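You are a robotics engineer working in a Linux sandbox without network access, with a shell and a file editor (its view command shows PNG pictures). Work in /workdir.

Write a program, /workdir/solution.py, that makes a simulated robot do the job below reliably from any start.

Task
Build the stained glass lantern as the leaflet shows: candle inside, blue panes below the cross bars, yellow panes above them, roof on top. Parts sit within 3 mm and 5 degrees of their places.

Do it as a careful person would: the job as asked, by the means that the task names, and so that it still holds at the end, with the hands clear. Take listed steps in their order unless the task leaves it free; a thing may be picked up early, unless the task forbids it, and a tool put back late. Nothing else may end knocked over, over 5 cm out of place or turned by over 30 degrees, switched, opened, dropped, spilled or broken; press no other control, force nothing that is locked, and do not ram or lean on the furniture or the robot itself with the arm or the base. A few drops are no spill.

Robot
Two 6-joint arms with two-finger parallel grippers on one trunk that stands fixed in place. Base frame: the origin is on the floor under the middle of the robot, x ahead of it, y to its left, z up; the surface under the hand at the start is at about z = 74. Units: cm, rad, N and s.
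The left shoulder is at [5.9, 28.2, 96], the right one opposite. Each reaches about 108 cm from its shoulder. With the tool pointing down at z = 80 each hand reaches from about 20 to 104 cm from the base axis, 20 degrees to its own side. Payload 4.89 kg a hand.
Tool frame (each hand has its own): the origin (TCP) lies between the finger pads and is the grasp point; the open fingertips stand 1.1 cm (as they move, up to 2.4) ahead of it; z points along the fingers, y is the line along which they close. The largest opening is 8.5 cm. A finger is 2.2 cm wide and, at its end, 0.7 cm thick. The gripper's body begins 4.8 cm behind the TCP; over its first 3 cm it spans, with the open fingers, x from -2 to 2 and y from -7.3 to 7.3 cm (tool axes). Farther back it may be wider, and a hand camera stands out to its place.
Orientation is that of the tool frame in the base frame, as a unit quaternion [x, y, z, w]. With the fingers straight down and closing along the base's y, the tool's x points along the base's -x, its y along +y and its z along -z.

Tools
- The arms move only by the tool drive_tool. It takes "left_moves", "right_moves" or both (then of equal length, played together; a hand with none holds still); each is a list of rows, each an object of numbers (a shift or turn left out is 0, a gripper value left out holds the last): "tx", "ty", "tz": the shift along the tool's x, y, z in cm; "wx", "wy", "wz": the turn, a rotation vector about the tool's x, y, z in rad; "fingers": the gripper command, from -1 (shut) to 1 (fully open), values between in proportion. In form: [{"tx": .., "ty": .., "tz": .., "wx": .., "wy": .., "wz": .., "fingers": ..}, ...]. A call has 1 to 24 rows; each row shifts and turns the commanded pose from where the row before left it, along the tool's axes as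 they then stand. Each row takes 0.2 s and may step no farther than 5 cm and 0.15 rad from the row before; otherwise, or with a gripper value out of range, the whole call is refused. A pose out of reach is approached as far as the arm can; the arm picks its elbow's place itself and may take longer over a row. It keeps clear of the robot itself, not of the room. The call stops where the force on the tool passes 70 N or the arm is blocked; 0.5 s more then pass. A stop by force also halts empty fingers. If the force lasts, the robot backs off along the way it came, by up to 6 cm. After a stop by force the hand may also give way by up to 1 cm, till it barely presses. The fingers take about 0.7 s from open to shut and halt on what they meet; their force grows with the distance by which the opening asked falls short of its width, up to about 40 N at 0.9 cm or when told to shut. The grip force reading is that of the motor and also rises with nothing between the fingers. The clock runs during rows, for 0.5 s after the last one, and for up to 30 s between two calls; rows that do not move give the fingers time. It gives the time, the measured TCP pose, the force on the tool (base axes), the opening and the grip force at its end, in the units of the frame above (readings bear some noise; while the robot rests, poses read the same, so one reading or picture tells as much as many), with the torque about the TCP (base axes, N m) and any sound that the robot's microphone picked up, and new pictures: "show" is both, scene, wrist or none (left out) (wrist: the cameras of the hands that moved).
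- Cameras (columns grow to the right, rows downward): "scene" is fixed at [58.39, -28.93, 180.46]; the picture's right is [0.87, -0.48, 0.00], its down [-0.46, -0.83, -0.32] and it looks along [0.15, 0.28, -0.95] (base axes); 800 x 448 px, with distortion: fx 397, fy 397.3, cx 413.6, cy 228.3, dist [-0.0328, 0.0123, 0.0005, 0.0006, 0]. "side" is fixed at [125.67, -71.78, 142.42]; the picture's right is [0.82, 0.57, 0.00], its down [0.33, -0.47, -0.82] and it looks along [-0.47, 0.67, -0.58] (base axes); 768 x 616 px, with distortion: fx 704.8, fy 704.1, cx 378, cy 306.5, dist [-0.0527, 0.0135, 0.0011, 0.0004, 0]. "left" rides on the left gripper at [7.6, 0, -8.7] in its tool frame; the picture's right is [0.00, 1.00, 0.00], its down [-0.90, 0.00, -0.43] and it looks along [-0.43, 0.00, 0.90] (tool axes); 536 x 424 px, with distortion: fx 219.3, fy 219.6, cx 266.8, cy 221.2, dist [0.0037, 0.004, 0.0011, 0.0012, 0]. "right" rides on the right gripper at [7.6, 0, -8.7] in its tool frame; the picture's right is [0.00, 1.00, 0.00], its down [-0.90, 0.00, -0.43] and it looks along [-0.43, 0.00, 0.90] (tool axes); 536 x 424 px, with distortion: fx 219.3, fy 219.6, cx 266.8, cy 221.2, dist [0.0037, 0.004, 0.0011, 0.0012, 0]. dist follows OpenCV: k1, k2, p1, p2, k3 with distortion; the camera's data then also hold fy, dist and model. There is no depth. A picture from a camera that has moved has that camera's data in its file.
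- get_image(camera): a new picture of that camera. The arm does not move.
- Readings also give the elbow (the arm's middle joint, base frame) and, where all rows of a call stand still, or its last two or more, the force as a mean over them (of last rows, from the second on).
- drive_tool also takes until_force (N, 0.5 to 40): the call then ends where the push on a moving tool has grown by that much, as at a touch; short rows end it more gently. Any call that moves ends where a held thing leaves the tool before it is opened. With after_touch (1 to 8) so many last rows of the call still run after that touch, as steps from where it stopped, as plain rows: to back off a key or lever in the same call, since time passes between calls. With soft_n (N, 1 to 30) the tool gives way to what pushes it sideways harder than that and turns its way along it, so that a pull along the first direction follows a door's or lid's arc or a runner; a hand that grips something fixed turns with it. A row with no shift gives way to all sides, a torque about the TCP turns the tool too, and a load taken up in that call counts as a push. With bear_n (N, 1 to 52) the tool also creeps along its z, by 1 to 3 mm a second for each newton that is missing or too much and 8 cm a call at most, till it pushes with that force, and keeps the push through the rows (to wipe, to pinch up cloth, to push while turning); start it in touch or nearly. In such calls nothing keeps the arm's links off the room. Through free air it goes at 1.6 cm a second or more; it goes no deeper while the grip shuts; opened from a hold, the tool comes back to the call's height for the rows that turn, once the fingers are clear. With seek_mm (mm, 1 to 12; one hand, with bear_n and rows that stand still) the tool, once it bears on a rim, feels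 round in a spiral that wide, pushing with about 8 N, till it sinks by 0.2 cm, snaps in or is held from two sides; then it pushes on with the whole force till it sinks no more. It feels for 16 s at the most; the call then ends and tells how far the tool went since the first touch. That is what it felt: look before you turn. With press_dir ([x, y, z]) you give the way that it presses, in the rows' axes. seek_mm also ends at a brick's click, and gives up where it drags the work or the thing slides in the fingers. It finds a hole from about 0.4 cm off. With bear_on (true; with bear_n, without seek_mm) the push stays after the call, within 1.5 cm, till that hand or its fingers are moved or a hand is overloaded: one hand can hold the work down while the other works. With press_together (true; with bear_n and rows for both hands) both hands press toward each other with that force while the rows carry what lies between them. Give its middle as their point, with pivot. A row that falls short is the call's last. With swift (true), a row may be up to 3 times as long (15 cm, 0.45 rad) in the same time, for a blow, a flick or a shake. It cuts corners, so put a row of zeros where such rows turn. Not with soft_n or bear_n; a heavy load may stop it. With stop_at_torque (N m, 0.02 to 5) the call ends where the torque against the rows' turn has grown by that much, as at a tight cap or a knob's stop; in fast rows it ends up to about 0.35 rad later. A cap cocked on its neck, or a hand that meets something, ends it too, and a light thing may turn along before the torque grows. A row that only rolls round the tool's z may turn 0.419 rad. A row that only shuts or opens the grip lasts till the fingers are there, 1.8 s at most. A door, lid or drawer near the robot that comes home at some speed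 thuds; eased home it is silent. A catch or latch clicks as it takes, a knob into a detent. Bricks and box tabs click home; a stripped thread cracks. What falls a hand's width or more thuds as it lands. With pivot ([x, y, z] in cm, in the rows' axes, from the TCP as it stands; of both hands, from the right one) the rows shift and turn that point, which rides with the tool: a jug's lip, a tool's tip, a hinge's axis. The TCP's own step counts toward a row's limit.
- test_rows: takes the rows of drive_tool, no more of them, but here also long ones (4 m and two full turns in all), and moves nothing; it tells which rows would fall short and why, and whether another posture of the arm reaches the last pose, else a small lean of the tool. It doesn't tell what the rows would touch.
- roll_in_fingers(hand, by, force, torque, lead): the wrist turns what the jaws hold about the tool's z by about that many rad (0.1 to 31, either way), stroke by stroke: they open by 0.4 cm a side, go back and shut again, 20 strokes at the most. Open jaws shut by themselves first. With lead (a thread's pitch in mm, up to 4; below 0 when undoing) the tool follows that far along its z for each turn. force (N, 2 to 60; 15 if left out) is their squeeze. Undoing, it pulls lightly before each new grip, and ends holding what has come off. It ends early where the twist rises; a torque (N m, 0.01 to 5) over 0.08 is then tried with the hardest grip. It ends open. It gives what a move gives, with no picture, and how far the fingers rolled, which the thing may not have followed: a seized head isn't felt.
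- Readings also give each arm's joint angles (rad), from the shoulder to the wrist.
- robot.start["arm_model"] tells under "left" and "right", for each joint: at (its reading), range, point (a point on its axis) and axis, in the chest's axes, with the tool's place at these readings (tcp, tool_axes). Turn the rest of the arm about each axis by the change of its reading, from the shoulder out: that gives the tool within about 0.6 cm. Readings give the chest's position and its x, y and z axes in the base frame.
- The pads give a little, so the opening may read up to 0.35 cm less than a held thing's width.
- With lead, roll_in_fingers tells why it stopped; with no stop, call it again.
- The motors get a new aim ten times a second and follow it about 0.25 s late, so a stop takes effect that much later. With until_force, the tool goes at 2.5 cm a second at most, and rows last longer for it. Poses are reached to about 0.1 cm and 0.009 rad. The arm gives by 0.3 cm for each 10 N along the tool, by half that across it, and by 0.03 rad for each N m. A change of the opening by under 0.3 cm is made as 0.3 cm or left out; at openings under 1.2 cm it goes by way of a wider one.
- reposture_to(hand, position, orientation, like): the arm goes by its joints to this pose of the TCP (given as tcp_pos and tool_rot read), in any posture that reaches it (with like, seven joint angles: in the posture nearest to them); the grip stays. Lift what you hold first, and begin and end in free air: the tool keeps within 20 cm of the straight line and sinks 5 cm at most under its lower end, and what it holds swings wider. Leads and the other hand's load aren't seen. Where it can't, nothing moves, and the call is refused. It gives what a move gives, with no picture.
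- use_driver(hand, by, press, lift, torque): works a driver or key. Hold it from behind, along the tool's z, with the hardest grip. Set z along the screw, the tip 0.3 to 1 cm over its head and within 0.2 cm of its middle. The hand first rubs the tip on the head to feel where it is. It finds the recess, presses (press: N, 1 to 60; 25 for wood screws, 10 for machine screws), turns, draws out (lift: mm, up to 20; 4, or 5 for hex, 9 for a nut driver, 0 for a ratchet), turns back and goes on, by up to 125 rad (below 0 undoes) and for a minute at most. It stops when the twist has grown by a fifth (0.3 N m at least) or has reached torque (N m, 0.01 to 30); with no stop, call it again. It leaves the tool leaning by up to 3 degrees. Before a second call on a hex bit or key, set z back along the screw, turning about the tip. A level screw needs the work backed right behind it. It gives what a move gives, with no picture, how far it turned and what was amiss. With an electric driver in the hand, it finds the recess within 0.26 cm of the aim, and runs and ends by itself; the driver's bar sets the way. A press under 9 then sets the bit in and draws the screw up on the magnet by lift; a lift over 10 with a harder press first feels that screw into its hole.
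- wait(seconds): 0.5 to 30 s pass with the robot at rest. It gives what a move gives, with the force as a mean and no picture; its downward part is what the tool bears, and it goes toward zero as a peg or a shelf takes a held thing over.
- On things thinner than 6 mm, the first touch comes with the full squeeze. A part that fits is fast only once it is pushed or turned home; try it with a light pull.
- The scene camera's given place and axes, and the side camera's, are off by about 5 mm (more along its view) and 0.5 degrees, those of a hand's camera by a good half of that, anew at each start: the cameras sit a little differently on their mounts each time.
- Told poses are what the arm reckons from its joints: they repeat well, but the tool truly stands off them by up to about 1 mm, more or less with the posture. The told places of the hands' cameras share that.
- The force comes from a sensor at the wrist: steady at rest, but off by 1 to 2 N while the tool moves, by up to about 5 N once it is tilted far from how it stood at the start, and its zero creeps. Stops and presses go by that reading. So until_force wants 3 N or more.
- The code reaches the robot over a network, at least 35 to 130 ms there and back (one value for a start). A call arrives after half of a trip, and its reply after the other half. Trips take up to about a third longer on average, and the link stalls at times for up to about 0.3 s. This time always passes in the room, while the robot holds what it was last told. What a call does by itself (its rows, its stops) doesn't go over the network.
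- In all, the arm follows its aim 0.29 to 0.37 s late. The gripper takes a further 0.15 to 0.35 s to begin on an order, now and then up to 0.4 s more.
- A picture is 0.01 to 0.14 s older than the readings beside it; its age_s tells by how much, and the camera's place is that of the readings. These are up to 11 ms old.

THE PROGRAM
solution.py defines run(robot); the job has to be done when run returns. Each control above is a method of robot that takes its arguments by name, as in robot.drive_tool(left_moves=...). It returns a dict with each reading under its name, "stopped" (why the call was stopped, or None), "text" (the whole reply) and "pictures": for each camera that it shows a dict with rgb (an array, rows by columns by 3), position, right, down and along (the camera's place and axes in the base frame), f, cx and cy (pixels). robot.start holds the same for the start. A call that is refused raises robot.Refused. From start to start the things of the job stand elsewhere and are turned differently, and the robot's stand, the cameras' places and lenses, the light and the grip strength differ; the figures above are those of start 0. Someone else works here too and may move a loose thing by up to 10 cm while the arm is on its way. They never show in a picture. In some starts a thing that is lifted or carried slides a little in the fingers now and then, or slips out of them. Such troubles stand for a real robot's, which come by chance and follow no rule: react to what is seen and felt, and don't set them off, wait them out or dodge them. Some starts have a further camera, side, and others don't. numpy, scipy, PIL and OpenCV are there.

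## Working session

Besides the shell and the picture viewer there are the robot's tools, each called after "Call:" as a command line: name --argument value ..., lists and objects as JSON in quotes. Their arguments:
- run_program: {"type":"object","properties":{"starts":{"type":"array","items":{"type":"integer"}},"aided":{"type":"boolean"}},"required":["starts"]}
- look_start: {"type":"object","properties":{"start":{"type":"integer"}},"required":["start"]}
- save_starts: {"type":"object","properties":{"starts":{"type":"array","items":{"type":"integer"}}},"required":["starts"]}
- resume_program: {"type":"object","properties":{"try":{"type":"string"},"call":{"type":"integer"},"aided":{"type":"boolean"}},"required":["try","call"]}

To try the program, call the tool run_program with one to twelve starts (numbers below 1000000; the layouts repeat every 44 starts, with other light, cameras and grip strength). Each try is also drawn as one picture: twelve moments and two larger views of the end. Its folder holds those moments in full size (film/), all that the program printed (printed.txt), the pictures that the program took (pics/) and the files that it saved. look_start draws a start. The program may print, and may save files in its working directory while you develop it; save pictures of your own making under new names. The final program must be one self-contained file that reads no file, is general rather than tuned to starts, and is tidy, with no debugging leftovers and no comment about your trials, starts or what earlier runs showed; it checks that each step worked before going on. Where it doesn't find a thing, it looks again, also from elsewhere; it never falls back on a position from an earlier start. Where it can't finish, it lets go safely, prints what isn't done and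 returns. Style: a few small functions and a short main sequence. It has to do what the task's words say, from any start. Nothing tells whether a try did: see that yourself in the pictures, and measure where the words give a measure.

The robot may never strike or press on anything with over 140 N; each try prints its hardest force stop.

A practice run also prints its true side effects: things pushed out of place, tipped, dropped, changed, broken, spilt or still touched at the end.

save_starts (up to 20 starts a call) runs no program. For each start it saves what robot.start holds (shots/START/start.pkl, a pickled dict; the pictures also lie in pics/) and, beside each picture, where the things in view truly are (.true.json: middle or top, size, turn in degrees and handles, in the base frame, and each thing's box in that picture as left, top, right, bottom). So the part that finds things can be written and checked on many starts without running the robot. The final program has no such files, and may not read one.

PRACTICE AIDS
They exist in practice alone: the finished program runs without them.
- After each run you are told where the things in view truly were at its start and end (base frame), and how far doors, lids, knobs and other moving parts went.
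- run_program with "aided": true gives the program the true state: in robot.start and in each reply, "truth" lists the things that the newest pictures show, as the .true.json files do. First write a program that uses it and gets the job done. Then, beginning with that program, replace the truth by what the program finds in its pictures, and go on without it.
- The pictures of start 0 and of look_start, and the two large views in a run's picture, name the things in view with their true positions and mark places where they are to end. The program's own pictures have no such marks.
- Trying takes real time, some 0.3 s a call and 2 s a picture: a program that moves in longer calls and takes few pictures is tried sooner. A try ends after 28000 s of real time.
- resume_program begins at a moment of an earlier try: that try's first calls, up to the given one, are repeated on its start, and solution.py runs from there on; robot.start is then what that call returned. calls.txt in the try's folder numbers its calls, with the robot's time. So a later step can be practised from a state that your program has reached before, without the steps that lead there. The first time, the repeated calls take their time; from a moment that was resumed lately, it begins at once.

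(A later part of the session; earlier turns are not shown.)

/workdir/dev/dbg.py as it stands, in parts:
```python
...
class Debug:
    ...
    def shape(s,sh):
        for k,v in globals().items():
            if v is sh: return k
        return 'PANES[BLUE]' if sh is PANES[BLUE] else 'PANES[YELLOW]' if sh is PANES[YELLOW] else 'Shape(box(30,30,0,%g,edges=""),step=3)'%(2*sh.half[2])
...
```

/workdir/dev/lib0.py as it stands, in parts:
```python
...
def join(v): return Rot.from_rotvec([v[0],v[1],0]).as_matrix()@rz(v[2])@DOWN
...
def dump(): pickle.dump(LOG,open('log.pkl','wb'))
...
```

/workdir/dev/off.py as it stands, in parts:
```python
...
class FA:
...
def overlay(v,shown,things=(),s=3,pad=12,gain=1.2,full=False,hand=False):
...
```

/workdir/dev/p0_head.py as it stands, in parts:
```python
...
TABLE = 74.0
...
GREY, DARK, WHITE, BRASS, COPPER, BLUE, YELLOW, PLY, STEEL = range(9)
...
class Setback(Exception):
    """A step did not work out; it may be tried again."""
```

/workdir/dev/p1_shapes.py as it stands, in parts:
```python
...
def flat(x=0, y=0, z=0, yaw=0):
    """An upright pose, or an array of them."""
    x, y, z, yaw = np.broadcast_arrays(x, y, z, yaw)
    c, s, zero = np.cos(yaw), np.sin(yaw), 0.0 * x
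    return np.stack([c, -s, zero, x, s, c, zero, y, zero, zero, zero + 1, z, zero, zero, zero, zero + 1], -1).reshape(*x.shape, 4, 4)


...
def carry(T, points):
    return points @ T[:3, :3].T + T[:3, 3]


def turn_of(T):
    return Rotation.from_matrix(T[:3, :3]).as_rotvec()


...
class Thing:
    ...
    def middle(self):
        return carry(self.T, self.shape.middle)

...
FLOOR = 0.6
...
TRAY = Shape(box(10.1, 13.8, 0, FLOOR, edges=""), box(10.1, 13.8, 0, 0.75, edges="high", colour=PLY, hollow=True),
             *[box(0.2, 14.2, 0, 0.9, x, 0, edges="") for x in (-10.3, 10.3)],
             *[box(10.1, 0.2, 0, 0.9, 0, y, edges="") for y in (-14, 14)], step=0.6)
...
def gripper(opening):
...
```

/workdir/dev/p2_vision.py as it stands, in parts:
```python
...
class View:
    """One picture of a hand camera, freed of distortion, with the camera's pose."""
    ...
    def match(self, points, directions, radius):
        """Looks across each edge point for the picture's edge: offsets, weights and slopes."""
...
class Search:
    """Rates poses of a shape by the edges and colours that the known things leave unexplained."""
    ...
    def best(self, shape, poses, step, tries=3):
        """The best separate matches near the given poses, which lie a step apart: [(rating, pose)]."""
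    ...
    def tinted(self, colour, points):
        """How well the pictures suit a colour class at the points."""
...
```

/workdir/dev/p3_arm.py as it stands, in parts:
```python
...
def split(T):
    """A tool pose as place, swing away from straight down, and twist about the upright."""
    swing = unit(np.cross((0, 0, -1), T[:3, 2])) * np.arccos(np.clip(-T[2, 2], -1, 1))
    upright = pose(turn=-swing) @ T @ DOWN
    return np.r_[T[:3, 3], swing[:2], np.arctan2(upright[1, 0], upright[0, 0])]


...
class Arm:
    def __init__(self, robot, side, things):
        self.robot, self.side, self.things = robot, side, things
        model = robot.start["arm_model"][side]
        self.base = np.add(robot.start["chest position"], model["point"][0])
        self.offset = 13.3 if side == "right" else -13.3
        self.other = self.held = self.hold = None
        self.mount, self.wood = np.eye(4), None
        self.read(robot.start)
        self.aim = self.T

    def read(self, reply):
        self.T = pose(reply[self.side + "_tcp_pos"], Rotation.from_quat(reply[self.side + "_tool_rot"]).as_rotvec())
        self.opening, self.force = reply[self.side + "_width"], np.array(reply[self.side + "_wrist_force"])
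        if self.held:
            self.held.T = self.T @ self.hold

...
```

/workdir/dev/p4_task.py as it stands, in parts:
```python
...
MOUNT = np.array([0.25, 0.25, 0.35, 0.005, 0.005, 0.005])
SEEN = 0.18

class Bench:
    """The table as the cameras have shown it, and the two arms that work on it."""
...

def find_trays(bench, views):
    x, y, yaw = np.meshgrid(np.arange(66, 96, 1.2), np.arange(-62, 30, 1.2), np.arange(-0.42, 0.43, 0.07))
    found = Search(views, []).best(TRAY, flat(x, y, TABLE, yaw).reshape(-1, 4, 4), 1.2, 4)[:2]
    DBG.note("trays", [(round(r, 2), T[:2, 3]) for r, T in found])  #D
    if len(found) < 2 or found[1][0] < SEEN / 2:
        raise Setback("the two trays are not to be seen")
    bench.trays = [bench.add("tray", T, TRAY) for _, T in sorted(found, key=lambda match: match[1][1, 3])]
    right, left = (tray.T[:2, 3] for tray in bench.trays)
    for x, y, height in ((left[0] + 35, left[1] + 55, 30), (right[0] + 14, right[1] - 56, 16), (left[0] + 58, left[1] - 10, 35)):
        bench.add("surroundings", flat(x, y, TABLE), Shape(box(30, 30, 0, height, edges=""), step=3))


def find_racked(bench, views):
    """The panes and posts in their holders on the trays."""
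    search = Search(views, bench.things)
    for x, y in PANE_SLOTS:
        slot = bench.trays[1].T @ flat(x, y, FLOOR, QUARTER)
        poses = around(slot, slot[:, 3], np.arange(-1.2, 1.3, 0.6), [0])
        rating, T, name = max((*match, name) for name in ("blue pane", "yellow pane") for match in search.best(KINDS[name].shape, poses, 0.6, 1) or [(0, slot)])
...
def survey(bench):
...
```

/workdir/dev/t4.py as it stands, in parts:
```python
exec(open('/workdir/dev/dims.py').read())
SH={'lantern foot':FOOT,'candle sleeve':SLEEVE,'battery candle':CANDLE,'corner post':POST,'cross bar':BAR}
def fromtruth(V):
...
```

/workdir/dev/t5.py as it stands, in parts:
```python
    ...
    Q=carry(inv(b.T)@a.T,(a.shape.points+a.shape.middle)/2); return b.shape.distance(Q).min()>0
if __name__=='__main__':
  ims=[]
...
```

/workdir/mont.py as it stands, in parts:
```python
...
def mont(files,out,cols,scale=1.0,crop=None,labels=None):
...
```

```bash
cd /workdir/runs; cat 008_start0/out.txt; ls 008_start0 008_start0/pics | head -40; for i in 1 2 3 4 5 6 7 8 9 10 11; do echo == $i; grep -E "mount|rack|Error|Setback|END|STOP|sweep (foot|cross|candle|sleeve)" 008_start$i/out.txt | cut -c1-200; done
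```

```text
20 20s c1 trays [[0.27 [77.1 12.1]] [0.2 [ 78.3 -34.4]]]
20 20s c2 sweep roof [0.46  0.056 0.036] [[ 82.01 -27.45  77.75]]
20 20s c2 slot yellow pane 0.52 [-0.15  0.  ]
20 20s c2 slot yellow pane 0.51 [-0.15  0.15]
20 20s c2 slot yellow pane 0.47 [0. 0.]
20 20s c2 slot yellow pane 0.53 [-0.15  0.15]
20 20s c2 slot blue pane 0.53 [-0.15  0.  ]
20 20s c2 slot blue pane 0.52 [-0.15  0.  ]
20 20s c2 slot blue pane 0.55 [ 0.   -0.15]
20 20s c2 slot blue pane 0.51 [ 0.   -0.15]
20 20s c2 rack 0.14 [-2.63 -7.47]
20 20s c3 sweep foot [0.262 0.081 0.053] [[ 88.49 -12.46  75.6 ]]
27 35s c4 mount left [ 0.36  -0.298  0.249] [-0.002  0.002  0.004]
33 44s c4   locate foot r 0.28 0.29 at [ 88.49 -12.75  75.6 ] moved [-0.29  -0.029  0.   ] -0.002
33 44s c4   locate foot r 0.30 0.30 at [ 88.62 -12.32  75.6 ] moved [ 0.44  -0.093 -0.   ] 0.001
33 44s c4   locate foot r 0.30 0.29 at [ 88.43 -12.09  75.6 ] moved [ 0.217  0.207 -0.   ] 0.005
33 44s c4 mount right [-0.071 -0.123 -0.508] [0.001 0.002 0.002]
33 44s c5 sweep sleeve [0.49  0.076] [[ 70.58 -24.23  76.  ]]
33 44s c5 sweep candle [0.248 0.079 0.071] [[ 71.87 -34.02  77.8 ]]
33 44s c7 sweep cross bar [0.38  0.36  0.349 0.349 0.227 0.211] [[82.28 -2.83 74.5 ] [69.07  3.03 75.1 ] [77.19  4.65 75.1 ] [84.73  3.03 75.1 ]]
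33 44s c7 END
008_start0:
calls.txt
film
film.png
log.pkl
out.txt
pics
printed.txt
solution.py

008_start0/pics:
000_left.json
000_left.png
000_right.json
000_right.png
000_scene.json
000_scene.png
000_side.json
000_side.png
002_right.json
002_right.png
004_right.json
004_right.png
007_left.json
007_left.png
009_left.json
009_left.png
011_left.json
011_left.png
015_right.json
015_right.png
017_right.json
017_right.png
020_right.json
020_right.png
022_right.json
022_right.png
026_left.json
026_left.png
028_left.json
== 1
20 22s c2 rack 0.14 [-2.77 -7.38]
20 22s c3 sweep foot [0.298 0.127 0.063] [[ 81.56 -11.97  75.6 ]]
27 37s c4 mount left [0.003 0.284 0.048] [-0.002  0.002  0.003]
33 46s c5 mount right [0.248 0.009 0.232] [0.004 0.001 0.   ]
33 46s c5 sweep sleeve [0.435] [[ 69.93 -24.03  76.  ]]
33 46s c6 sweep candle [0.28  0.089 0.059] [[ 82.16 -40.86  77.8 ]]
33 46s c7 sweep cross bar [0.407 0.366 0.366 0.363 0.258 0.216] [[76.12 -2.28 74.5 ] [74.41  3.02 75.1 ] [69.2   2.43 75.1 ] [81.89  4.47 75.1 ]]
33 46s c8 END
== 2
20 21s c2 rack 0.1 [-2.18  4.76]
20 21s c4 sweep foot [0.319 0.074 0.064] [[ 89.78 -14.83  75.6 ]]
27 34s c5 mount left [-0.078 -0.259 -0.536] [-0.007  0.002 -0.002]
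33 44s c5 mount right [-0.013  0.24  -0.365] [ 0.004  0.    -0.001]
33 44s c6 sweep sleeve [0.384 0.062 0.047] [[ 70.9 -28.9  75.4]]
33 44s c6 sweep candle [0.158 0.109 0.09 ] []
33 44s c8 sweep cross bar [0.365 0.346 0.335 0.318 0.212 0.203] [[74.41 -1.97 75.1 ] [ 75.29 -10.48  74.5 ] [84.82 -1.93 75.1 ] [71.81  1.85 75.1 ]]
33 44s c8 END
== 3
20 20s c2 rack 0.12 [-2.7 -7.5]
20 20s c3 sweep foot [0.278 0.089 0.041] [[ 78.44 -15.31  75.6 ]]
27 33s c4 mount left [-0.25   0.324 -0.034] [0.011 0.008 0.002]
33 42s c5 mount right [-0.351  0.235 -0.137] [ 0.005 -0.001  0.   ]
33 42s c5 sweep sleeve [0.414 0.082 0.044] [[ 69.97 -28.09  76.  ]]
33 42s c5 sweep candle [0.309 0.104 0.08 ] [[ 82.67 -44.61  77.8 ]]
33 42s c7 sweep cross bar [0.348 0.31  0.304 0.3   0.166 0.15 ] [[80.53 -2.59 75.1 ] [72.66 -1.52 75.1 ] [75.44 -1.6  75.1 ] [85.73 -0.58 75.1 ]]
33 42s c7 END
== 4
20 22s c2 rack 0.14 [-2.21 -7.73]
20 22s c3 sweep foot [0.297 0.127 0.068] [[ 85.22 -22.29  75.6 ]]
27 36s c4 mount left [ 0.264  0.365 -0.468] [-0.004 -0.003 -0.005]
33 45s c5 mount right [-0.208  0.059 -0.137] [0.006 0.001 0.001]
33 45s c5 sweep sleeve [0.482] [[ 72.33 -34.4   76.  ]]
33 45s c5 sweep candle [0.313 0.097 0.095] [[ 72.55 -41.39  77.8 ]]
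33 45s c7 sweep cross bar [0.399 0.371 0.358 0.338 0.173 0.138] [[76.77 -2.29 75.1 ] [69.13 -6.97 75.1 ] [ 82.37 -13.33  74.5 ] [81.67  1.61 75.1 ]]
33 45s c7 END
== 5
20 22s c2 rack 0.14 [-2.25 -7.84]
20 22s c4 sweep foot [0.326 0.106 0.04 ] [[80.04 -5.82 75.6 ]]
27 36s c5 mount left [-0.068  0.2    0.031] [-0.002 -0.004 -0.004]
33 46s c5 mount right [ 0.07   0.088 -0.418] [0.003 0.001 0.   ]
33 46s c6 sweep sleeve [0.446 0.056] [[ 71.04 -19.17  76.  ]]
33 46s c6 sweep candle [0.302 0.078 0.07 ] [[ 71.44 -26.2   77.8 ]]
33 46s c8 sweep cross bar [0.397 0.384 0.375 0.36  0.212 0.198] [[74.34  8.   75.1 ] [79.59  7.99 75.1 ] [69.17  7.99 75.1 ] [84.82  8.04 75.1 ]]
33 46s c8 END
== 6
20 22s c2 rack 0.14 [-2.85 -7.8 ]
20 22s c4 sweep foot [0.278 0.091 0.06 ] [[ 83.77 -17.43  75.6 ]]
27 38s c4 mount left [-0.077 -0.234 -0.125] [0.    0.002 0.005]
33 47s c5 mount right [ 0.05   0.306 -0.132] [0.004 0.001 0.   ]
33 47s c5 sweep sleeve [0.458] [[ 70.02 -29.09  76.  ]]
33 47s c6 sweep candle [0.294 0.081 0.08 ] [[ 70.71 -38.17  77.8 ]]
33 47s c7 sweep cross bar [0.414 0.395 0.38  0.377 0.179 0.146] [[79.69 -1.94 75.1 ] [74.9 -7.8 74.5] [84.87 -1.97 75.1 ] [69.24 -1.98 75.1 ]]
33 47s c7 END
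== 7
20 23s c2 rack 0.13 [-2.4 -7.8]
20 23s c3 sweep foot [0.268 0.086 0.035] [[ 91.32 -16.33  75.6 ]]
27 36s c4 mount left [-0.314  0.125  0.065] [-0.005 -0.001 -0.002]
33 45s c4 mount right [ 0.036 -0.111 -0.119] [ 0.002 -0.003 -0.006]
33 45s c5 sweep sleeve [0.491 0.017] [[ 74.86 -28.95  76.  ]]
33 45s c6 sweep candle [0.199 0.196 0.176] [[108.1   -9.24  77.2 ]]
33 45s c8 sweep cross bar [0.367 0.363 0.348 0.334 0.288 0.271] [[79.58 -3.14 75.1 ] [107.25   0.26  74.5 ] [74.35 -2.68 75.1 ] [84.81 -2.7  75.1 ]]
33 45s c8 END
== 8
20 20s c2 rack 0.13 [-3.14 -7.25]
20 20s c3 sweep foot [0.219 0.054 0.037] [[ 92.24 -24.84  75.6 ]]
27 33s c4 mount left [0.177 0.078 0.324] [-0.001  0.002  0.002]
33 43s c4 mount right [ 0.104 -0.045 -0.218] [ 0.002  0.    -0.001]
33 43s c5 sweep sleeve [0.478] [[ 79.16 -38.62  76.  ]]
33 43s c5 sweep candle [0.245 0.101 0.073] [[ 78.04 -45.53  77.8 ]]
33 43s c7 sweep cross bar [0.38  0.355 0.325 0.313 0.127 0.12 ] [[ 79.39 -11.88  75.1 ] [ 74.15 -11.87  75.1 ] [ 78.62 -20.    74.5 ] [ 90.69 -12.8   75.1 ]]
33 43s c7 END
== 9
20 20s c2 rack 0.12 [-2.7  -7.65]
20 20s c3 sweep foot [0.275 0.103 0.054] [[ 85.51 -16.98  75.6 ]]
27 33s c4 mount left [-0.054 -0.069 -0.311] [0.004 0.005 0.002]
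33 42s c5 mount right [ 0.013  0.08  -0.187] [ 0.006 -0.002 -0.001]
33 42s c5 sweep sleeve [0.481] [[ 69.96 -29.19  76.  ]]
33 42s c6 sweep candle [0.241 0.082 0.074] [[ 71.4  -38.57  77.8 ]]
33 42s c7 sweep cross bar [0.34  0.331 0.307 0.304 0.128 0.128] [[80.3  -2.31 75.1 ] [69.9 -2.2 75.1] [85.52 -2.37 75.1 ] [75.74 -9.69 74.5 ]]
33 42s c7 END
== 10
20 22s c2 rack 0.14 [-2.7  -7.35]
20 22s c3 sweep foot [0.278 0.056 0.05 ] [[ 88.36 -12.79  75.6 ]]
27 36s c4 mount left [-0.179  0.137  0.234] [-0.004  0.006 -0.001]
33 44s c5 mount right [-0.038  0.163  0.307] [ 0. -0. -0.]
33 44s c5 sweep sleeve [0.477] [[ 74.93 -24.12  76.  ]]
33 44s c6 sweep candle [0.174 0.062 0.059] []
33 44s c7 sweep cross bar [0.316 0.315 0.292 0.267 0.173 0.167] [[79.05  2.59 75.1 ] [74.95  2.37 75.1 ] [89.48  1.91 75.1 ] [83.01  1.71 75.1 ]]
33 44s c7 END
== 11
20 22s c2 rack 0.17 [-3.   -7.35]
20 22s c3 sweep foot [0.254 0.118 0.055] [[ 89.98 -26.77  75.6 ]]
27 36s c4 mount left [-0.072 -0.295  0.245] [-0.004  0.003 -0.003]
33 45s c4 mount right [-0.029  0.284 -0.018] [ 0.002 -0.004 -0.002]
33 45s c5 sweep sleeve [0.489] [[ 76.06 -40.13  76.  ]]
33 45s c5 sweep candle [0.172 0.095 0.094] []
33 45s c7 sweep cross bar [0.357 0.336 0.323 0.31  0.129 0.127] [[ 80.02 -12.37  75.1 ] [ 85.21 -11.85  75.1 ] [ 74.86 -13.46  75.1 ] [87.27 -6.04 75.1 ]]
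33 45s c7 END
```

```bash
cd /workdir/dev; cat >> off.py <<'EOF'
import json
from PIL import Image
class NODBG:
    verbose=True
    def note(s,*a):
        f=lambda x: np.array2string(x,precision=3 if np.abs(x).max(initial=0)<1 else 2) if isinstance(x,np.ndarray) else ('['+' '.join(map(f,x))+']' if isinstance(x,(list,tuple)) else str(x))
        if s.verbose: print(*map(f,a))
    def __getattr__(s,k): return lambda *a,**k: None
DBG=NODBG()
def records(run):
    d=glob.glob(f'/workdir/runs/{run}')[0]; R=[]
    with open(d+'/log.pkl','rb') as f:
        while True:
            try: R.append(pickle.load(f))
            except Exception: break
    return d,R
class Run:
    def __init__(s,run):
        s.d,s.R=records(run); s.arms={k:FA(k) for k in('left','right')}; s.raw={r[1]:r for r in s.R if r[0]=='view'}; s.shots=[r for r in s.R if r[0]=='shot']
        s.truth=next((r[5] for r in s.raw.values() if r[5]),None)
    def view(s,n,T=None,wood=None):
        _,n,side,pic,hands,truth=s.raw[n]
        f=sorted(glob.glob(f'{s.d}/pics/*_{side}.png'),key=lambda p:abs(int(os.path.basename(p).split('_')[0])-n))[0]
        v=View(dict(pic,rgb=np.array(Image.open(f).convert('RGB'))),s.arms[side],[Thing('hand',gripper(round(min(max(o,0),8.5),1)),H) for H,o in hands])
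        v.n,v.truth=n,truth
        if T is not None: v.T=T; v.arm.mount=inv(v.told)@T
        if wood is not None: v.arm.wood=wood
        return v
    def shot(s,k):
        _,n,tag,vs,th=s.shots[k] if isinstance(k,int) else [x for x in s.shots if x[2]==k][-1]
        things=[Thing(a,eval(b),T) for a,b,T,_,_ in th]
        return tag,[s.view(*v) for v in vs],things,[t for t,r in zip(things,th) if r[3]],[t for t,r in zip(things,th) if r[4]]
EOF
cat > v1.py <<'EOF'
from off import *
r=Run(sys.argv[1]); tag,V,things,shown,lan=r.shot('survey')
idx=[int(a) for a in sys.argv[2:]] or range(len(V))
mont([overlay(V[i],shown,things,s=1.3,full=True) for i in idx],'/tmp/a.png',3,1,labels=[str(i) for i in idx])
EOF
python v1.py 008_start2 0 1 5 6 12 13; cat ../runs/008_start2/calls.txt | head -12
```

```text
1 1.3 s drive_tool
2 1.3 s get_image
3 3.2 s drive_tool
4 3.2 s get_image
5 5.8 s drive_tool
6 5.8 s get_image
7 8.0 s drive_tool
8 8.0 s get_image
9 9.5 s drive_tool
10 9.5 s get_image
11 11.6 s drive_tool
12 13.3 s drive_tool
```

View /tmp/a.png

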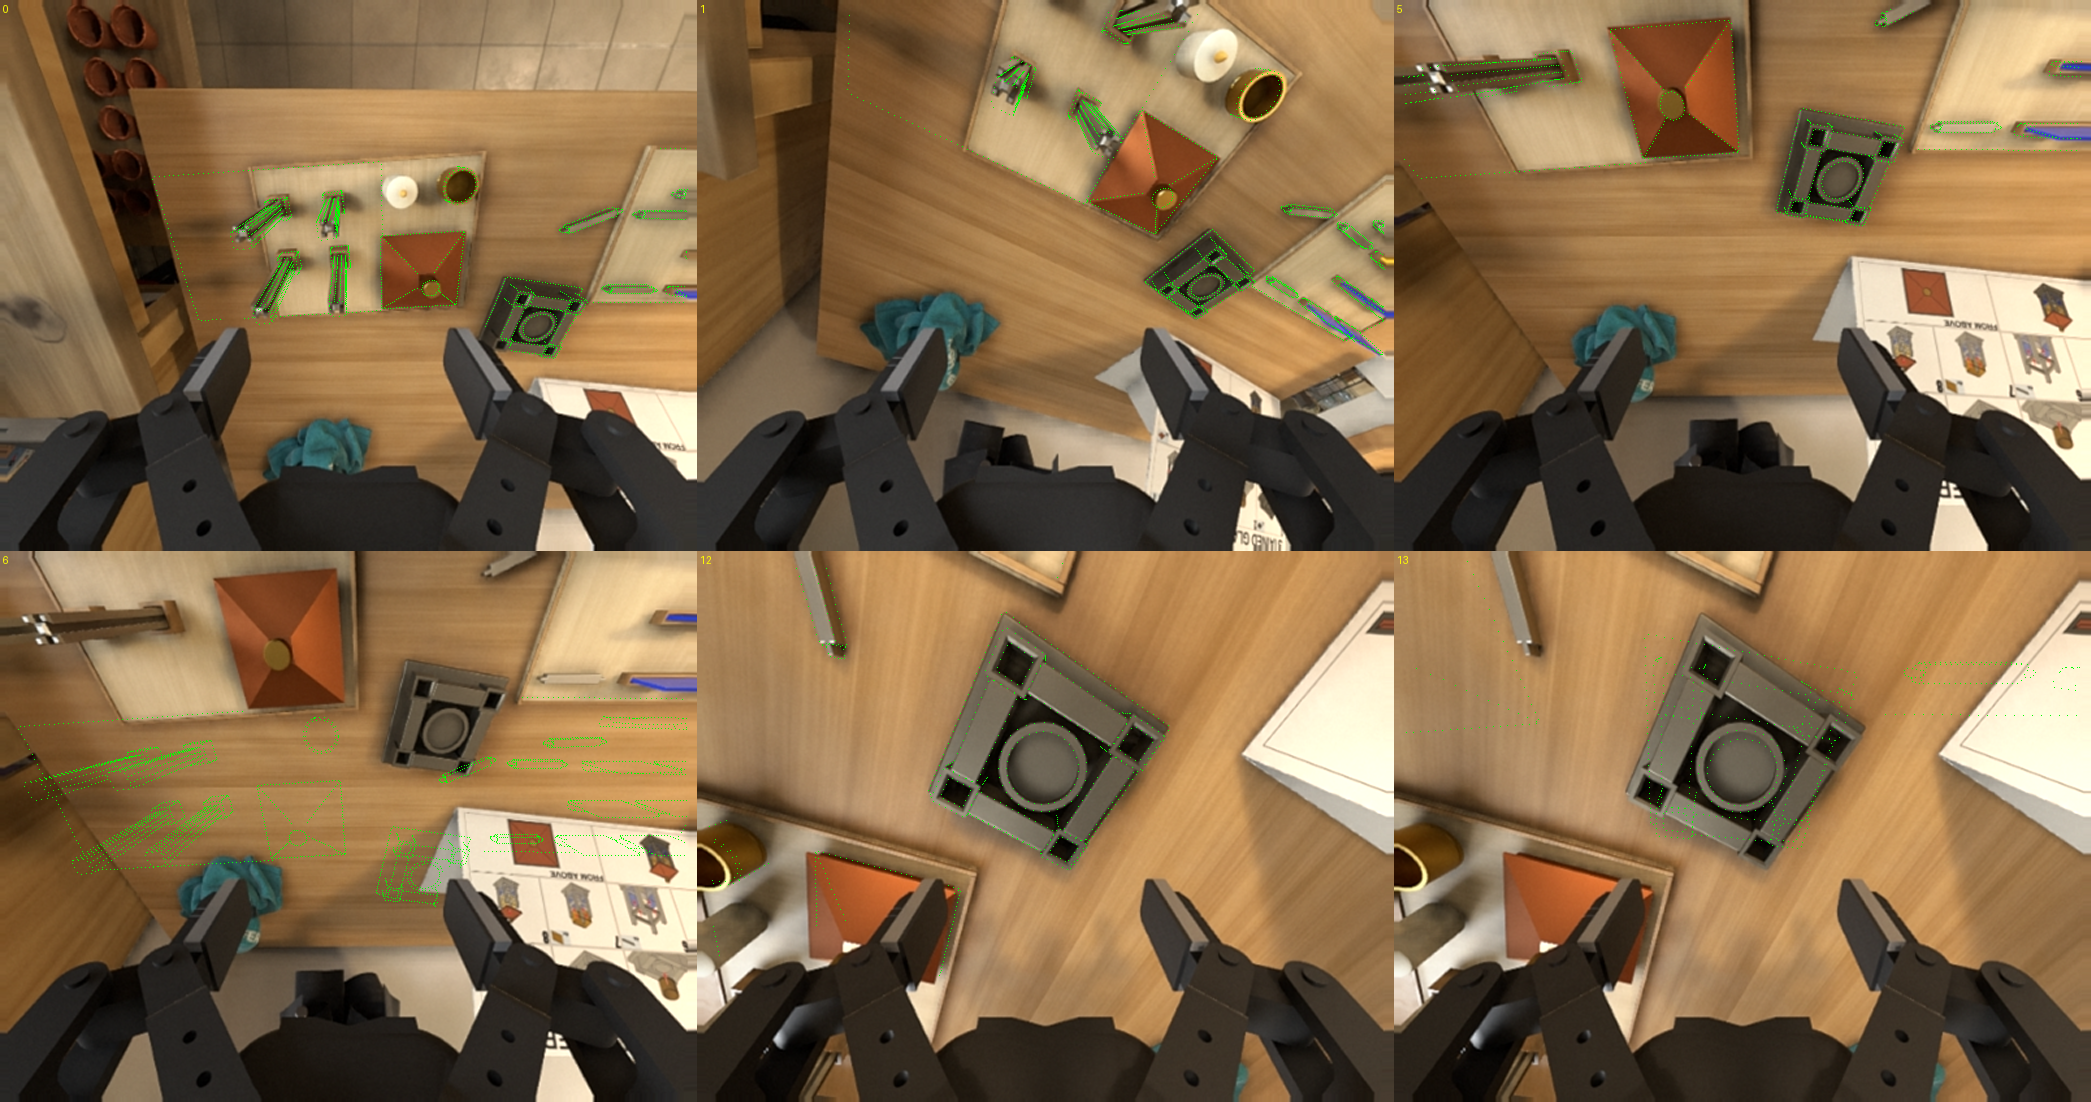

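```bash
cd /workdir/dev; python - <<'EOF'
import re
s=open('off.py').read()
s=s.replace("""f=sorted(glob.glob(f'{s.d}/pics/*_{side}.png'),key=lambda p:abs(int(os.path.basename(p).split('_')[0])-n))[0]""",
"""f=sorted(glob.glob(f'{s.d}/pics/*_{side}.png'),key=lambda p:int(os.path.basename(p).split('_')[0]))[1+[k for k,r in s.raw.items() if r[2]==side].index(n)]""")
open('off.py','w').write(s)
EOF
cat > v2.py <<'EOF'
from off import *
ims=[]
for st in range(12):
    r=Run(f'008_start{st}'); tag,V,things,shown,lan=r.shot('survey'); V=V[:9]
    x,y=np.meshgrid(np.arange(112,56,-.25),np.arange(40,-76,-.25),indexing='ij')
    P=np.c_[x.ravel(),y.ravel(),np.full(x.size,74.6)]
    S=Search(V,[])
    t=S.tinted(PLY,P).reshape(x.shape)
    im=np.dstack([t*255]*3).astype(np.uint8).copy()
    for th in things:
        if th.name=='tray':
            c=carry(th.T,np.array([[10.1,13.8,0],[-10.1,13.8,0],[-10.1,-13.8,0],[10.1,-13.8,0]]))
            cv2.polylines(im,[np.c_[(40-c[:,1])*4,(112-c[:,0])*4].astype(np.int32)],True,(255,0,0),1)
    ims.append(im)
mont(ims,'/tmp/a.png',3,1,labels=[str(i) for i in range(12)])
EOF
python v2.py
```

```text
(no output)
```

View /tmp/a.png

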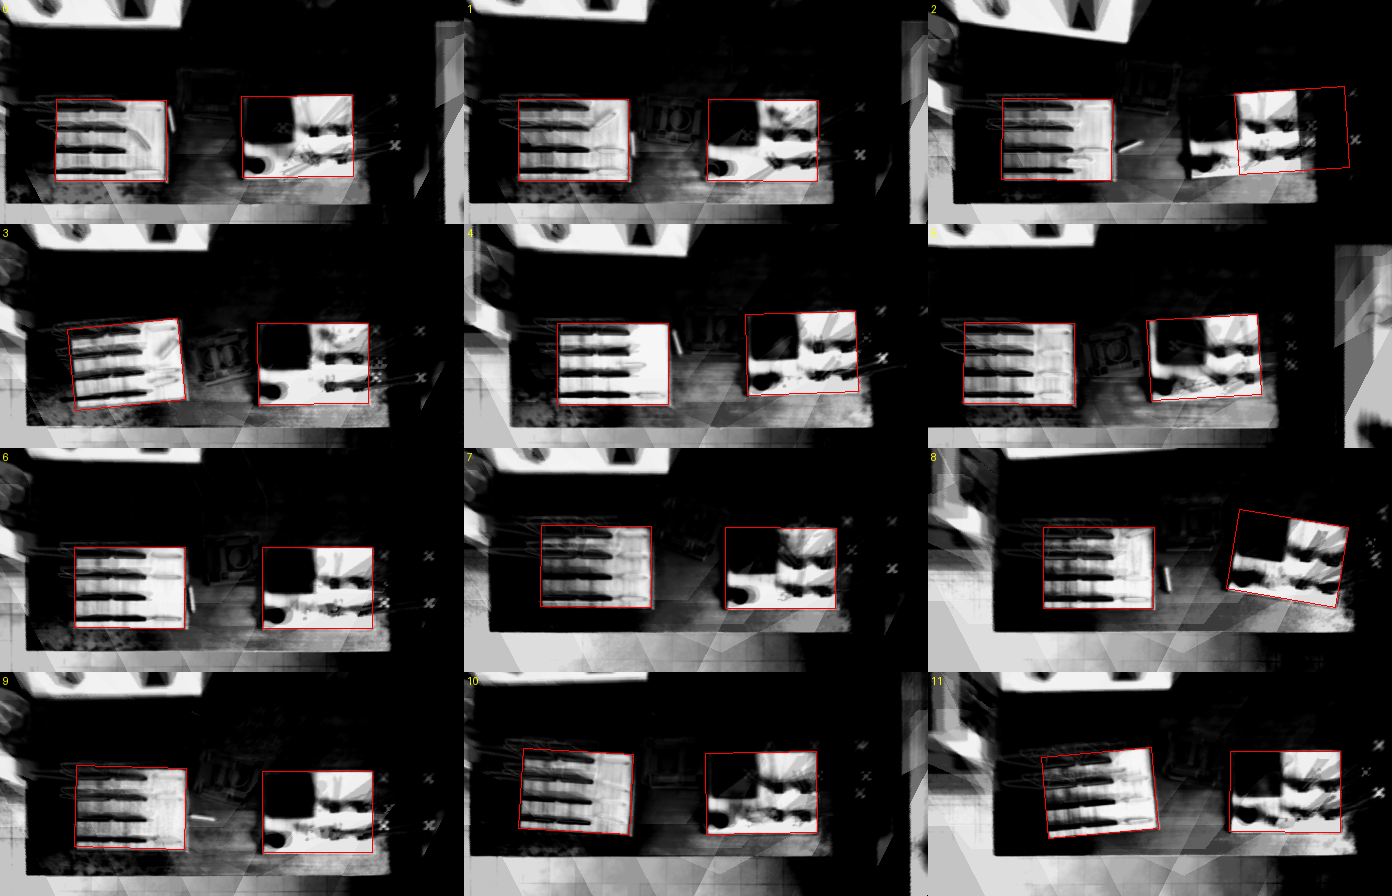

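```bash
cd /workdir/dev; cat > v3.py <<'EOF'
from off import *
ims=[]
for st in range(12):
    r=Run(f'008_start{st}'); tag,V,things,shown,lan=r.shot('survey'); V=V[:9]
    for v in V: v.T=v.told
    t0=time.time()
    search=Search(V,[])
    ground=np.array(list(product(np.arange(50,115.),np.arange(-85,55.),[TABLE+FLOOR])))
    plan=np.maximum(search.tinted(PLY,ground),search.tinted(COPPER,ground)).reshape(65,140)
    x,y,yaw=np.meshgrid(np.arange(66,96,1.2),np.arange(-62,30,1.2),np.arange(-0.42,0.43,0.07))
    poses=flat(x,y,TABLE,yaw).reshape(-1,4,4)
    rim=TRAY.edges[::4,:2]
    def mean(pts):
        p=poses[:,:2,:2]@pts.T+poses[:,:2,3:]-[[50],[-85]]
        return map_coordinates(plan,[p[:,0],p[:,1]],order=1).mean(1)
    sc=mean(rim*.88)-mean(rim*1.14)
    out=[]
    for k in range(4):
        i=sc.argmax(); T=poses[i]; near=norm(poses[:,:2,3]-T[:2,3],axis=1)
        s=sc[i]; sc[near<8]=-1
        out.append((round(s,2),T[:2,3],round(turn_of(T)[2],2)))
    print(st,out,[t.T[:2,3] for t in things if t.name=='tray'],'%.1f'%(time.time()-t0))
    ims.append(cv2.resize(np.dstack([plan[::-1,::-1]*255]*3).astype(np.uint8),None,fx=3,fy=3))
mont(ims,'/tmp/a.png',3,1,labels=[str(i) for i in range(12)])
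EOF
python v3.py | sed 's/array//g;s/np.float..//g'
```

```text
0 [((0.57), ([ 78. , -35.6]), (0.07)), ((0.46), ([76.8, 11.2]), (0.0)), ((0.26), ([68.4, 12.4]), (0.0)), ((0.26), ([ 69.6, -34.4]), (-0.14))] [([ 77.91 , -34.348]), ([76.988, 12.182])] 0.2
1 [((0.53), ([ 76.8, -35.6]), (0.0)), ((0.49), ([76.8, 12.4]), (0.0)), ((0.32), ([ 66. , -53.6]), (-0.14)), ((0.25), ([68.4, 12.4]), (0.0))] [([ 76.891, -34.746]), ([77.018, 12.649])] 0.1
2 [((0.56), ([ 78. , -39.2]), (0.07)), ((0.48), ([76.8,  7.6]), (0.0)), ((0.3), ([ 67.2, -57.2]), (-0.21)), ((0.3), ([ 79.2, -47.6]), (0.0))] [([ 79.302, -51.019]), ([77.115,  7.775])] 0.1
3 [((0.54), ([ 76.8, -39.2]), (0.0)), ((0.47), ([76.8,  8.8]), (0.14)), ((0.34), ([ 66., -56.]), (-0.07)), ((0.3), ([78., -8.]), (0.0))] [([ 77.024, -38.297]), ([76.895,  8.377])] 0.1
4 [((0.57), ([ 80.4, -45.2]), (0.07)), ((0.54), ([76.8,  2.8]), (0.0)), ((0.35), ([ 70.8, -45.2]), (0.0)), ((0.31), ([76.8, -5.6]), (0.07))] [([ 79.672, -44.38 ]), ([76.944,  2.748])] 0.1
5 [((0.51), ([ 78. , -29.6]), (0.07)), ((0.49), ([76.8, 17.2]), (0.0)), ((0.29), ([ 79.2, -38. ]), (0.07)), ((0.28), ([ 69.6, -30.8]), (0.0))] [([ 78.617, -29.05 ]), ([77.06 , 17.177])] 0.1
6 [((0.55), ([ 76.8, -40.4]), (0.0)), ((0.51), ([76.8,  6.4]), (0.0)), ((0.32), ([ 66. , -57.2]), (-0.14)), ((0.27), ([76.8, -9.2]), (-0.07))] [([ 76.99 , -39.417]), ([77.069,  7.556])] 0.1
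7 [((0.51), ([ 81.6, -39.2]), (0.0)), ((0.4), ([82.8,  7.6]), (0.0)), ((0.27), ([ 81.6, -47.6]), (-0.07)), ((0.26), ([ 68.4, -56. ]), (-0.28))] [([ 81.912, -39.181]), ([82.306,  6.95 ])] 0.1
8 [((0.51), ([ 84. , -51.2]), (-0.14)), ((0.45), ([81.6, -2. ]), (0.0)), ((0.29), ([ 75.6, -48.8]), (-0.28)), ((0.29), ([ 67.2, -48.8]), (-0.07))] [([ 84.395, -49.872]), ([81.99 , -2.718])] 0.1
9 [((0.51), ([ 76.8, -40.4]), (0.0)), ((0.47), ([78. ,  7.6]), (0.0)), ((0.33), ([ 66., -56.]), (-0.07)), ((0.29), ([78. , -9.2]), (0.0))] [([ 77.044, -39.359]), ([78.036,  7.322])] 0.1
10 [((0.6), ([ 81.6, -35.6]), (0.0)), ((0.49), ([81.6, 12.4]), (0.0)), ((0.3), ([ 72. , -34.4]), (-0.07)), ((0.28), ([ 66. , -53.6]), (0.07))] [([ 81.75 , -34.372]), ([82.134, 11.939])] 0.1
11 [((0.54), ([ 81.6, -50. ]), (0.0)), ((0.5), ([81.6, -2. ]), (0.14)), ((0.3), ([ 82.8, -18.8]), (0.0)), ((0.28), ([ 81.6, -10.4]), (0.07))] [([ 82.107, -49.291]), ([81.751, -2.962])] 0.1
```

```bash
cd /workdir/dev; python - <<'EOF'
s=open('p4_task.py').read()
old=s[s.index("def find_trays"):s.index("    bench.trays = [bench.add")]
new='''def find_trays(bench, views):
    """The trays are pale oblongs on the darker table; the roof may cover a corner of one."""
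    search, found = Search(views, []), []
    ground = np.array(list(product(np.arange(50, 115.0), np.arange(-85, 55.0), [TABLE + FLOOR])))
    plan = np.maximum(search.tinted(PLY, ground), search.tinted(COPPER, ground)).reshape(65, 140)
    x, y, yaw = (a.ravel() for a in np.meshgrid(np.arange(66, 96, 1.2), np.arange(-62, 30, 1.2), np.arange(-0.42, 0.43, 0.07)))
    poses = flat(x, y, TABLE, yaw)
    inside, outside = (map_coordinates(plan, (poses[:, :2, :2] @ TRAY.edges[::4, :2].T * size + poses[:, :2, 3:] - ground[0, :2, None])
                                       .swapaxes(0, 1), order=1).mean(1) for size in (0.88, 1.14))
    contrast = inside - outside
    for _ in range(2):
        apart = norm(poses[:, :2, 3] - poses[contrast.argmax(), :2, 3], axis=1)
        found += [match for match in search.best(TRAY, poses[apart < 2.5], 1.2, 1) if match[0] > SEEN / 2]
        contrast[apart < 24] = -1
    DBG.note("trays", [(round(r, 2), T[:2, 3]) for r, T in found])  #D
    if len(found) < 2:
        raise Setback("the two trays are not to be seen")
'''
s=s.replace(old,new).replace("back=25","back=20").replace("SEEN = 0.18","SEEN = 0.15")
open('p4_task.py','w').write(s)
EOF
cat > rs.py <<'EOF'
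"""replay the survey on recorded views"""
import off; from off import *
def replay(run):
    r=Run(run); ns=iter(r.raw)
    class RB:
        start={'arm_model':{s:{'point':[[6,y,0]]} for s,y in(('left',42),('right',-42))},'chest position':[0,0,96],
           **{s+k:v for s in('left','right') for k,v in(('_tcp_pos',[60,0,100]),('_tool_rot',[0,1,0,0]),('_width',8.5),('_wrist_force',[0,0,0]))}}
    b=Bench(RB); r.arms={'left':b.left,'right':b.right}
    Arm.travel=lambda *a,**k:None; Arm.look=lambda s:r.view(next(ns)); Arm.room=lambda *a,**k:2
    survey(b); return r,b
NAMES={'lantern foot':'foot','candle sleeve':'sleeve','battery candle':'candle','corner post':'post','lantern pane':'pane','cross bar':'bar'}
if __name__=='__main__':
  DBG.verbose=len(sys.argv)==2
  for run in sys.argv[1:]:
    r,b=replay(run); out={}
    for t in r.truth:
        k=NAMES.get(t['name'])
        if k: out.setdefault(k,[]).append(min([norm(x.middle[:2]-t['centre'][:2]) for x in b.things if x.name.endswith(k)],default=99))
    print(run,{k:round(float(max(v)),2) for k,v in out.items()},len(b.things))
    pickle.dump([(t.name,t.T,t.shape.half) for t in b.things],open(f'/tmp/w{run.split("start")[1]}.pkl','wb'))
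EOF
(python rs.py 008_start{0,1,2,3,4,5} & python rs.py 008_start{6,7,8,9,10,11}; wait)
```

```text
008_start0 {'foot': 0.17, 'sleeve': 0.25, 'candle': 0.26, 'post': 0.13, 'pane': 0.05, 'bar': 0.18} 37
008_start1 {'foot': 0.07, 'sleeve': 0.08, 'candle': 0.15, 'post': 0.33, 'pane': 0.16, 'bar': 0.08} 37
008_start2 {'foot': 0.08, 'sleeve': 0.05, 'candle': 0.08, 'post': 0.63, 'pane': 0.92, 'bar': 0.39} 37
008_start3 {'foot': 0.15, 'sleeve': 0.11, 'candle': 0.11, 'post': 0.59, 'pane': 1.75, 'bar': 0.23} 37
008_start4 {'foot': 0.07, 'sleeve': 0.13, 'candle': 0.1, 'post': 0.48, 'pane': 1.35, 'bar': 0.04} 37
008_start5 {'foot': 0.09, 'sleeve': 0.09, 'candle': 0.12, 'post': 0.36, 'pane': 0.13, 'bar': 0.12} 37
008_start6 {'foot': 0.07, 'sleeve': 0.1, 'candle': 0.17, 'post': 0.76, 'pane': 0.08, 'bar': 0.6} 37
008_start7 {'foot': 0.11, 'sleeve': 0.15, 'candle': 0.17, 'post': 0.2, 'pane': 0.08, 'bar': 0.56} 37
008_start8 {'foot': 0.04, 'sleeve': 0.05, 'candle': 0.06, 'post': 0.7, 'pane': 0.14, 'bar': 0.59} 37
008_start9 {'foot': 0.07, 'sleeve': 0.19, 'candle': 0.2, 'post': 0.29, 'pane': 0.18, 'bar': 0.73} 37
008_start10 {'foot': 0.15, 'sleeve': 0.14, 'candle': 0.23, 'post': 0.75, 'pane': 0.11, 'bar': 0.53} 37
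008_start11 {'foot': 0.13, 'sleeve': 0.07, 'candle': 0.14, 'post': 0.75, 'pane': 0.06, 'bar': 0.07} 37
```

```bash
cd /workdir/dev; cat > v4.py <<'EOF'
from rs import *
DBG.verbose=False
for run in sys.argv[1:]:
    r,b=replay(run)
    print(run,'mount',b.left.mount[:3,3],turn_of(b.left.mount))
    for k in('pane','post'):
        E=[]
        for t in r.truth:
            if NAMES.get(t['name'])==k:
                x=min([x for x in b.things if x.name.endswith(k)],key=lambda x:norm(x.middle[:2]-t['centre'][:2])); E.append((x.middle[:2]-t['centre'][:2]).round(2))
        print('  ',k,*E)
    print('   rel post',[(carry(inv(b.trays[0].T),np.array(t['centre']))[:2]).round(2) for t in r.truth if 'post' in t['name']][:1])
EOF
python v4.py 008_start{2,3,4,6,8,10}
```

```text
008_start2 mount [-0.078 -0.259 -0.536] [-0.007  0.002 -0.002]
   pane [-0.1  -0.01] [-0.11  0.04] [-0.07  0.05] [-0.1   0.05] [-0.1  -0.01] [0.03 0.92]
   post [ 0.11 -0.27] [-0.51 -0.26] [0.11 0.36] [-0.51  0.37]
   rel post [array([ 0.9 , -4.27])]
008_start3 mount [-0.25   0.324 -0.034] [0.011 0.008 0.002]
   pane [ 0.02 -0.11] [-0.12  1.21] [-0.07  0.43] [0.03 1.47] [0.11 0.25] [-0.46  1.69]
   post [-0.13  0.54] [-0.17  0.54] [-0.13  0.56] [-0.17  0.56]
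   rel post [array([ 0.95, -4.31])]
008_start4 mount [ 0.264  0.365 -0.468] [-0.004 -0.003 -0.005]
   pane [0.03 0.04] [0.   0.06] [0.01 0.04] [-0.01  0.04] [0.03 0.05] [-0.02  1.35]
   post [ 0.44 -0.19] [ 0.26 -0.19] [0.44 0.09] [0.26 0.09]
   rel post [array([ 1.09, -4.16])]
008_start6 mount [-0.077 -0.234 -0.125] [0.    0.002 0.005]
   pane [ 0.05 -0.  ] [0.05 0.04] [0.06 0.05] [0.04 0.04] [0.04 0.  ] [0.04 0.02]
   post [-0.05 -0.62] [-0.46 -0.61] [-0.04 -0.19] [-0.45 -0.18]
   rel post [array([ 1.02, -4.08])]
008_start8 mount [0.177 0.078 0.324] [-0.001  0.002  0.002]
   pane [-0.03  0.11] [-0.08  0.1 ] [-0.02  0.09] [-0.06  0.09] [-0.05  0.11] [-0.08  0.12]
   post [-0.54  0.38] [-0.55  0.37] [-0.55  0.43] [-0.56  0.42]
   rel post [array([ 1.13, -4.2 ])]
008_start10 mount [-0.179  0.137  0.234] [-0.004  0.006 -0.001]
   pane [-0.08 -0.02] [-0.04 -0.03] [-0.05 -0.06] [-0.03  0.  ] [-0.06 -0.09] [-0.03 -0.01]
   post [-0.7   0.25] [-0.5   0.26] [-0.7   0.04] [-0.5   0.05]
   rel post [array([ 1.2 , -4.14])]
```

```bash
cd /workdir/dev; cat > v5.py <<'EOF'
from rs import *
DBG.verbose=False
ims=[]
for st in (2,6,10):
    r=Run(f'008_start{st}'); tag,V,things,shown,lan=r.shot('survey'); V=V[:9]
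    b=type('B',(),{})(); b.things=[]; b.add=lambda n,T,s:(b.things.append(Thing(n,s,T)),b.things[-1])[1]
    find_trays(b,V); print(st,[(t.T[:2,3],turn_of(t.T)[2]) for t in b.trays],[(t.T[:2,3],turn_of(t.T)[2]) for t in things if t.name=='tray'])
    ims+=[overlay(V[i],b.trays[:1],[],s=2.4) for i in(0,6)]
mont(ims,'/tmp/a.png',2,1)
EOF
python v5.py
```

```text
2 [(array([ 78.6, -38.9]), np.float64(0.05660546129514331)), (array([77.1,  7.9]), np.float64(5.55040368302769e-17))] [(array([ 79.302, -51.019]), np.float64(0.06312030802691683)), (array([77.115,  7.775]), np.float64(-0.010723095668002178))]
6 [(array([ 77.1, -39.5]), np.float64(-0.011321092259028595)), (array([77.1,  7.9]), np.float64(5.55040368302769e-17))] [(array([ 76.99 , -39.417]), np.float64(-0.0026035200116661366)), (array([77.069,  7.556]), np.float64(-0.002667083418900226))]
10 [(array([ 81.9, -34.4]), np.float64(-0.011321092259028595)), (array([85.2, 11.8]), np.float64(-0.09264218451805725))] [(array([ 81.75 , -34.372]), np.float64(0.012756539687461635)), (array([82.134, 11.939]), np.float64(-0.05563085986610793))]
```

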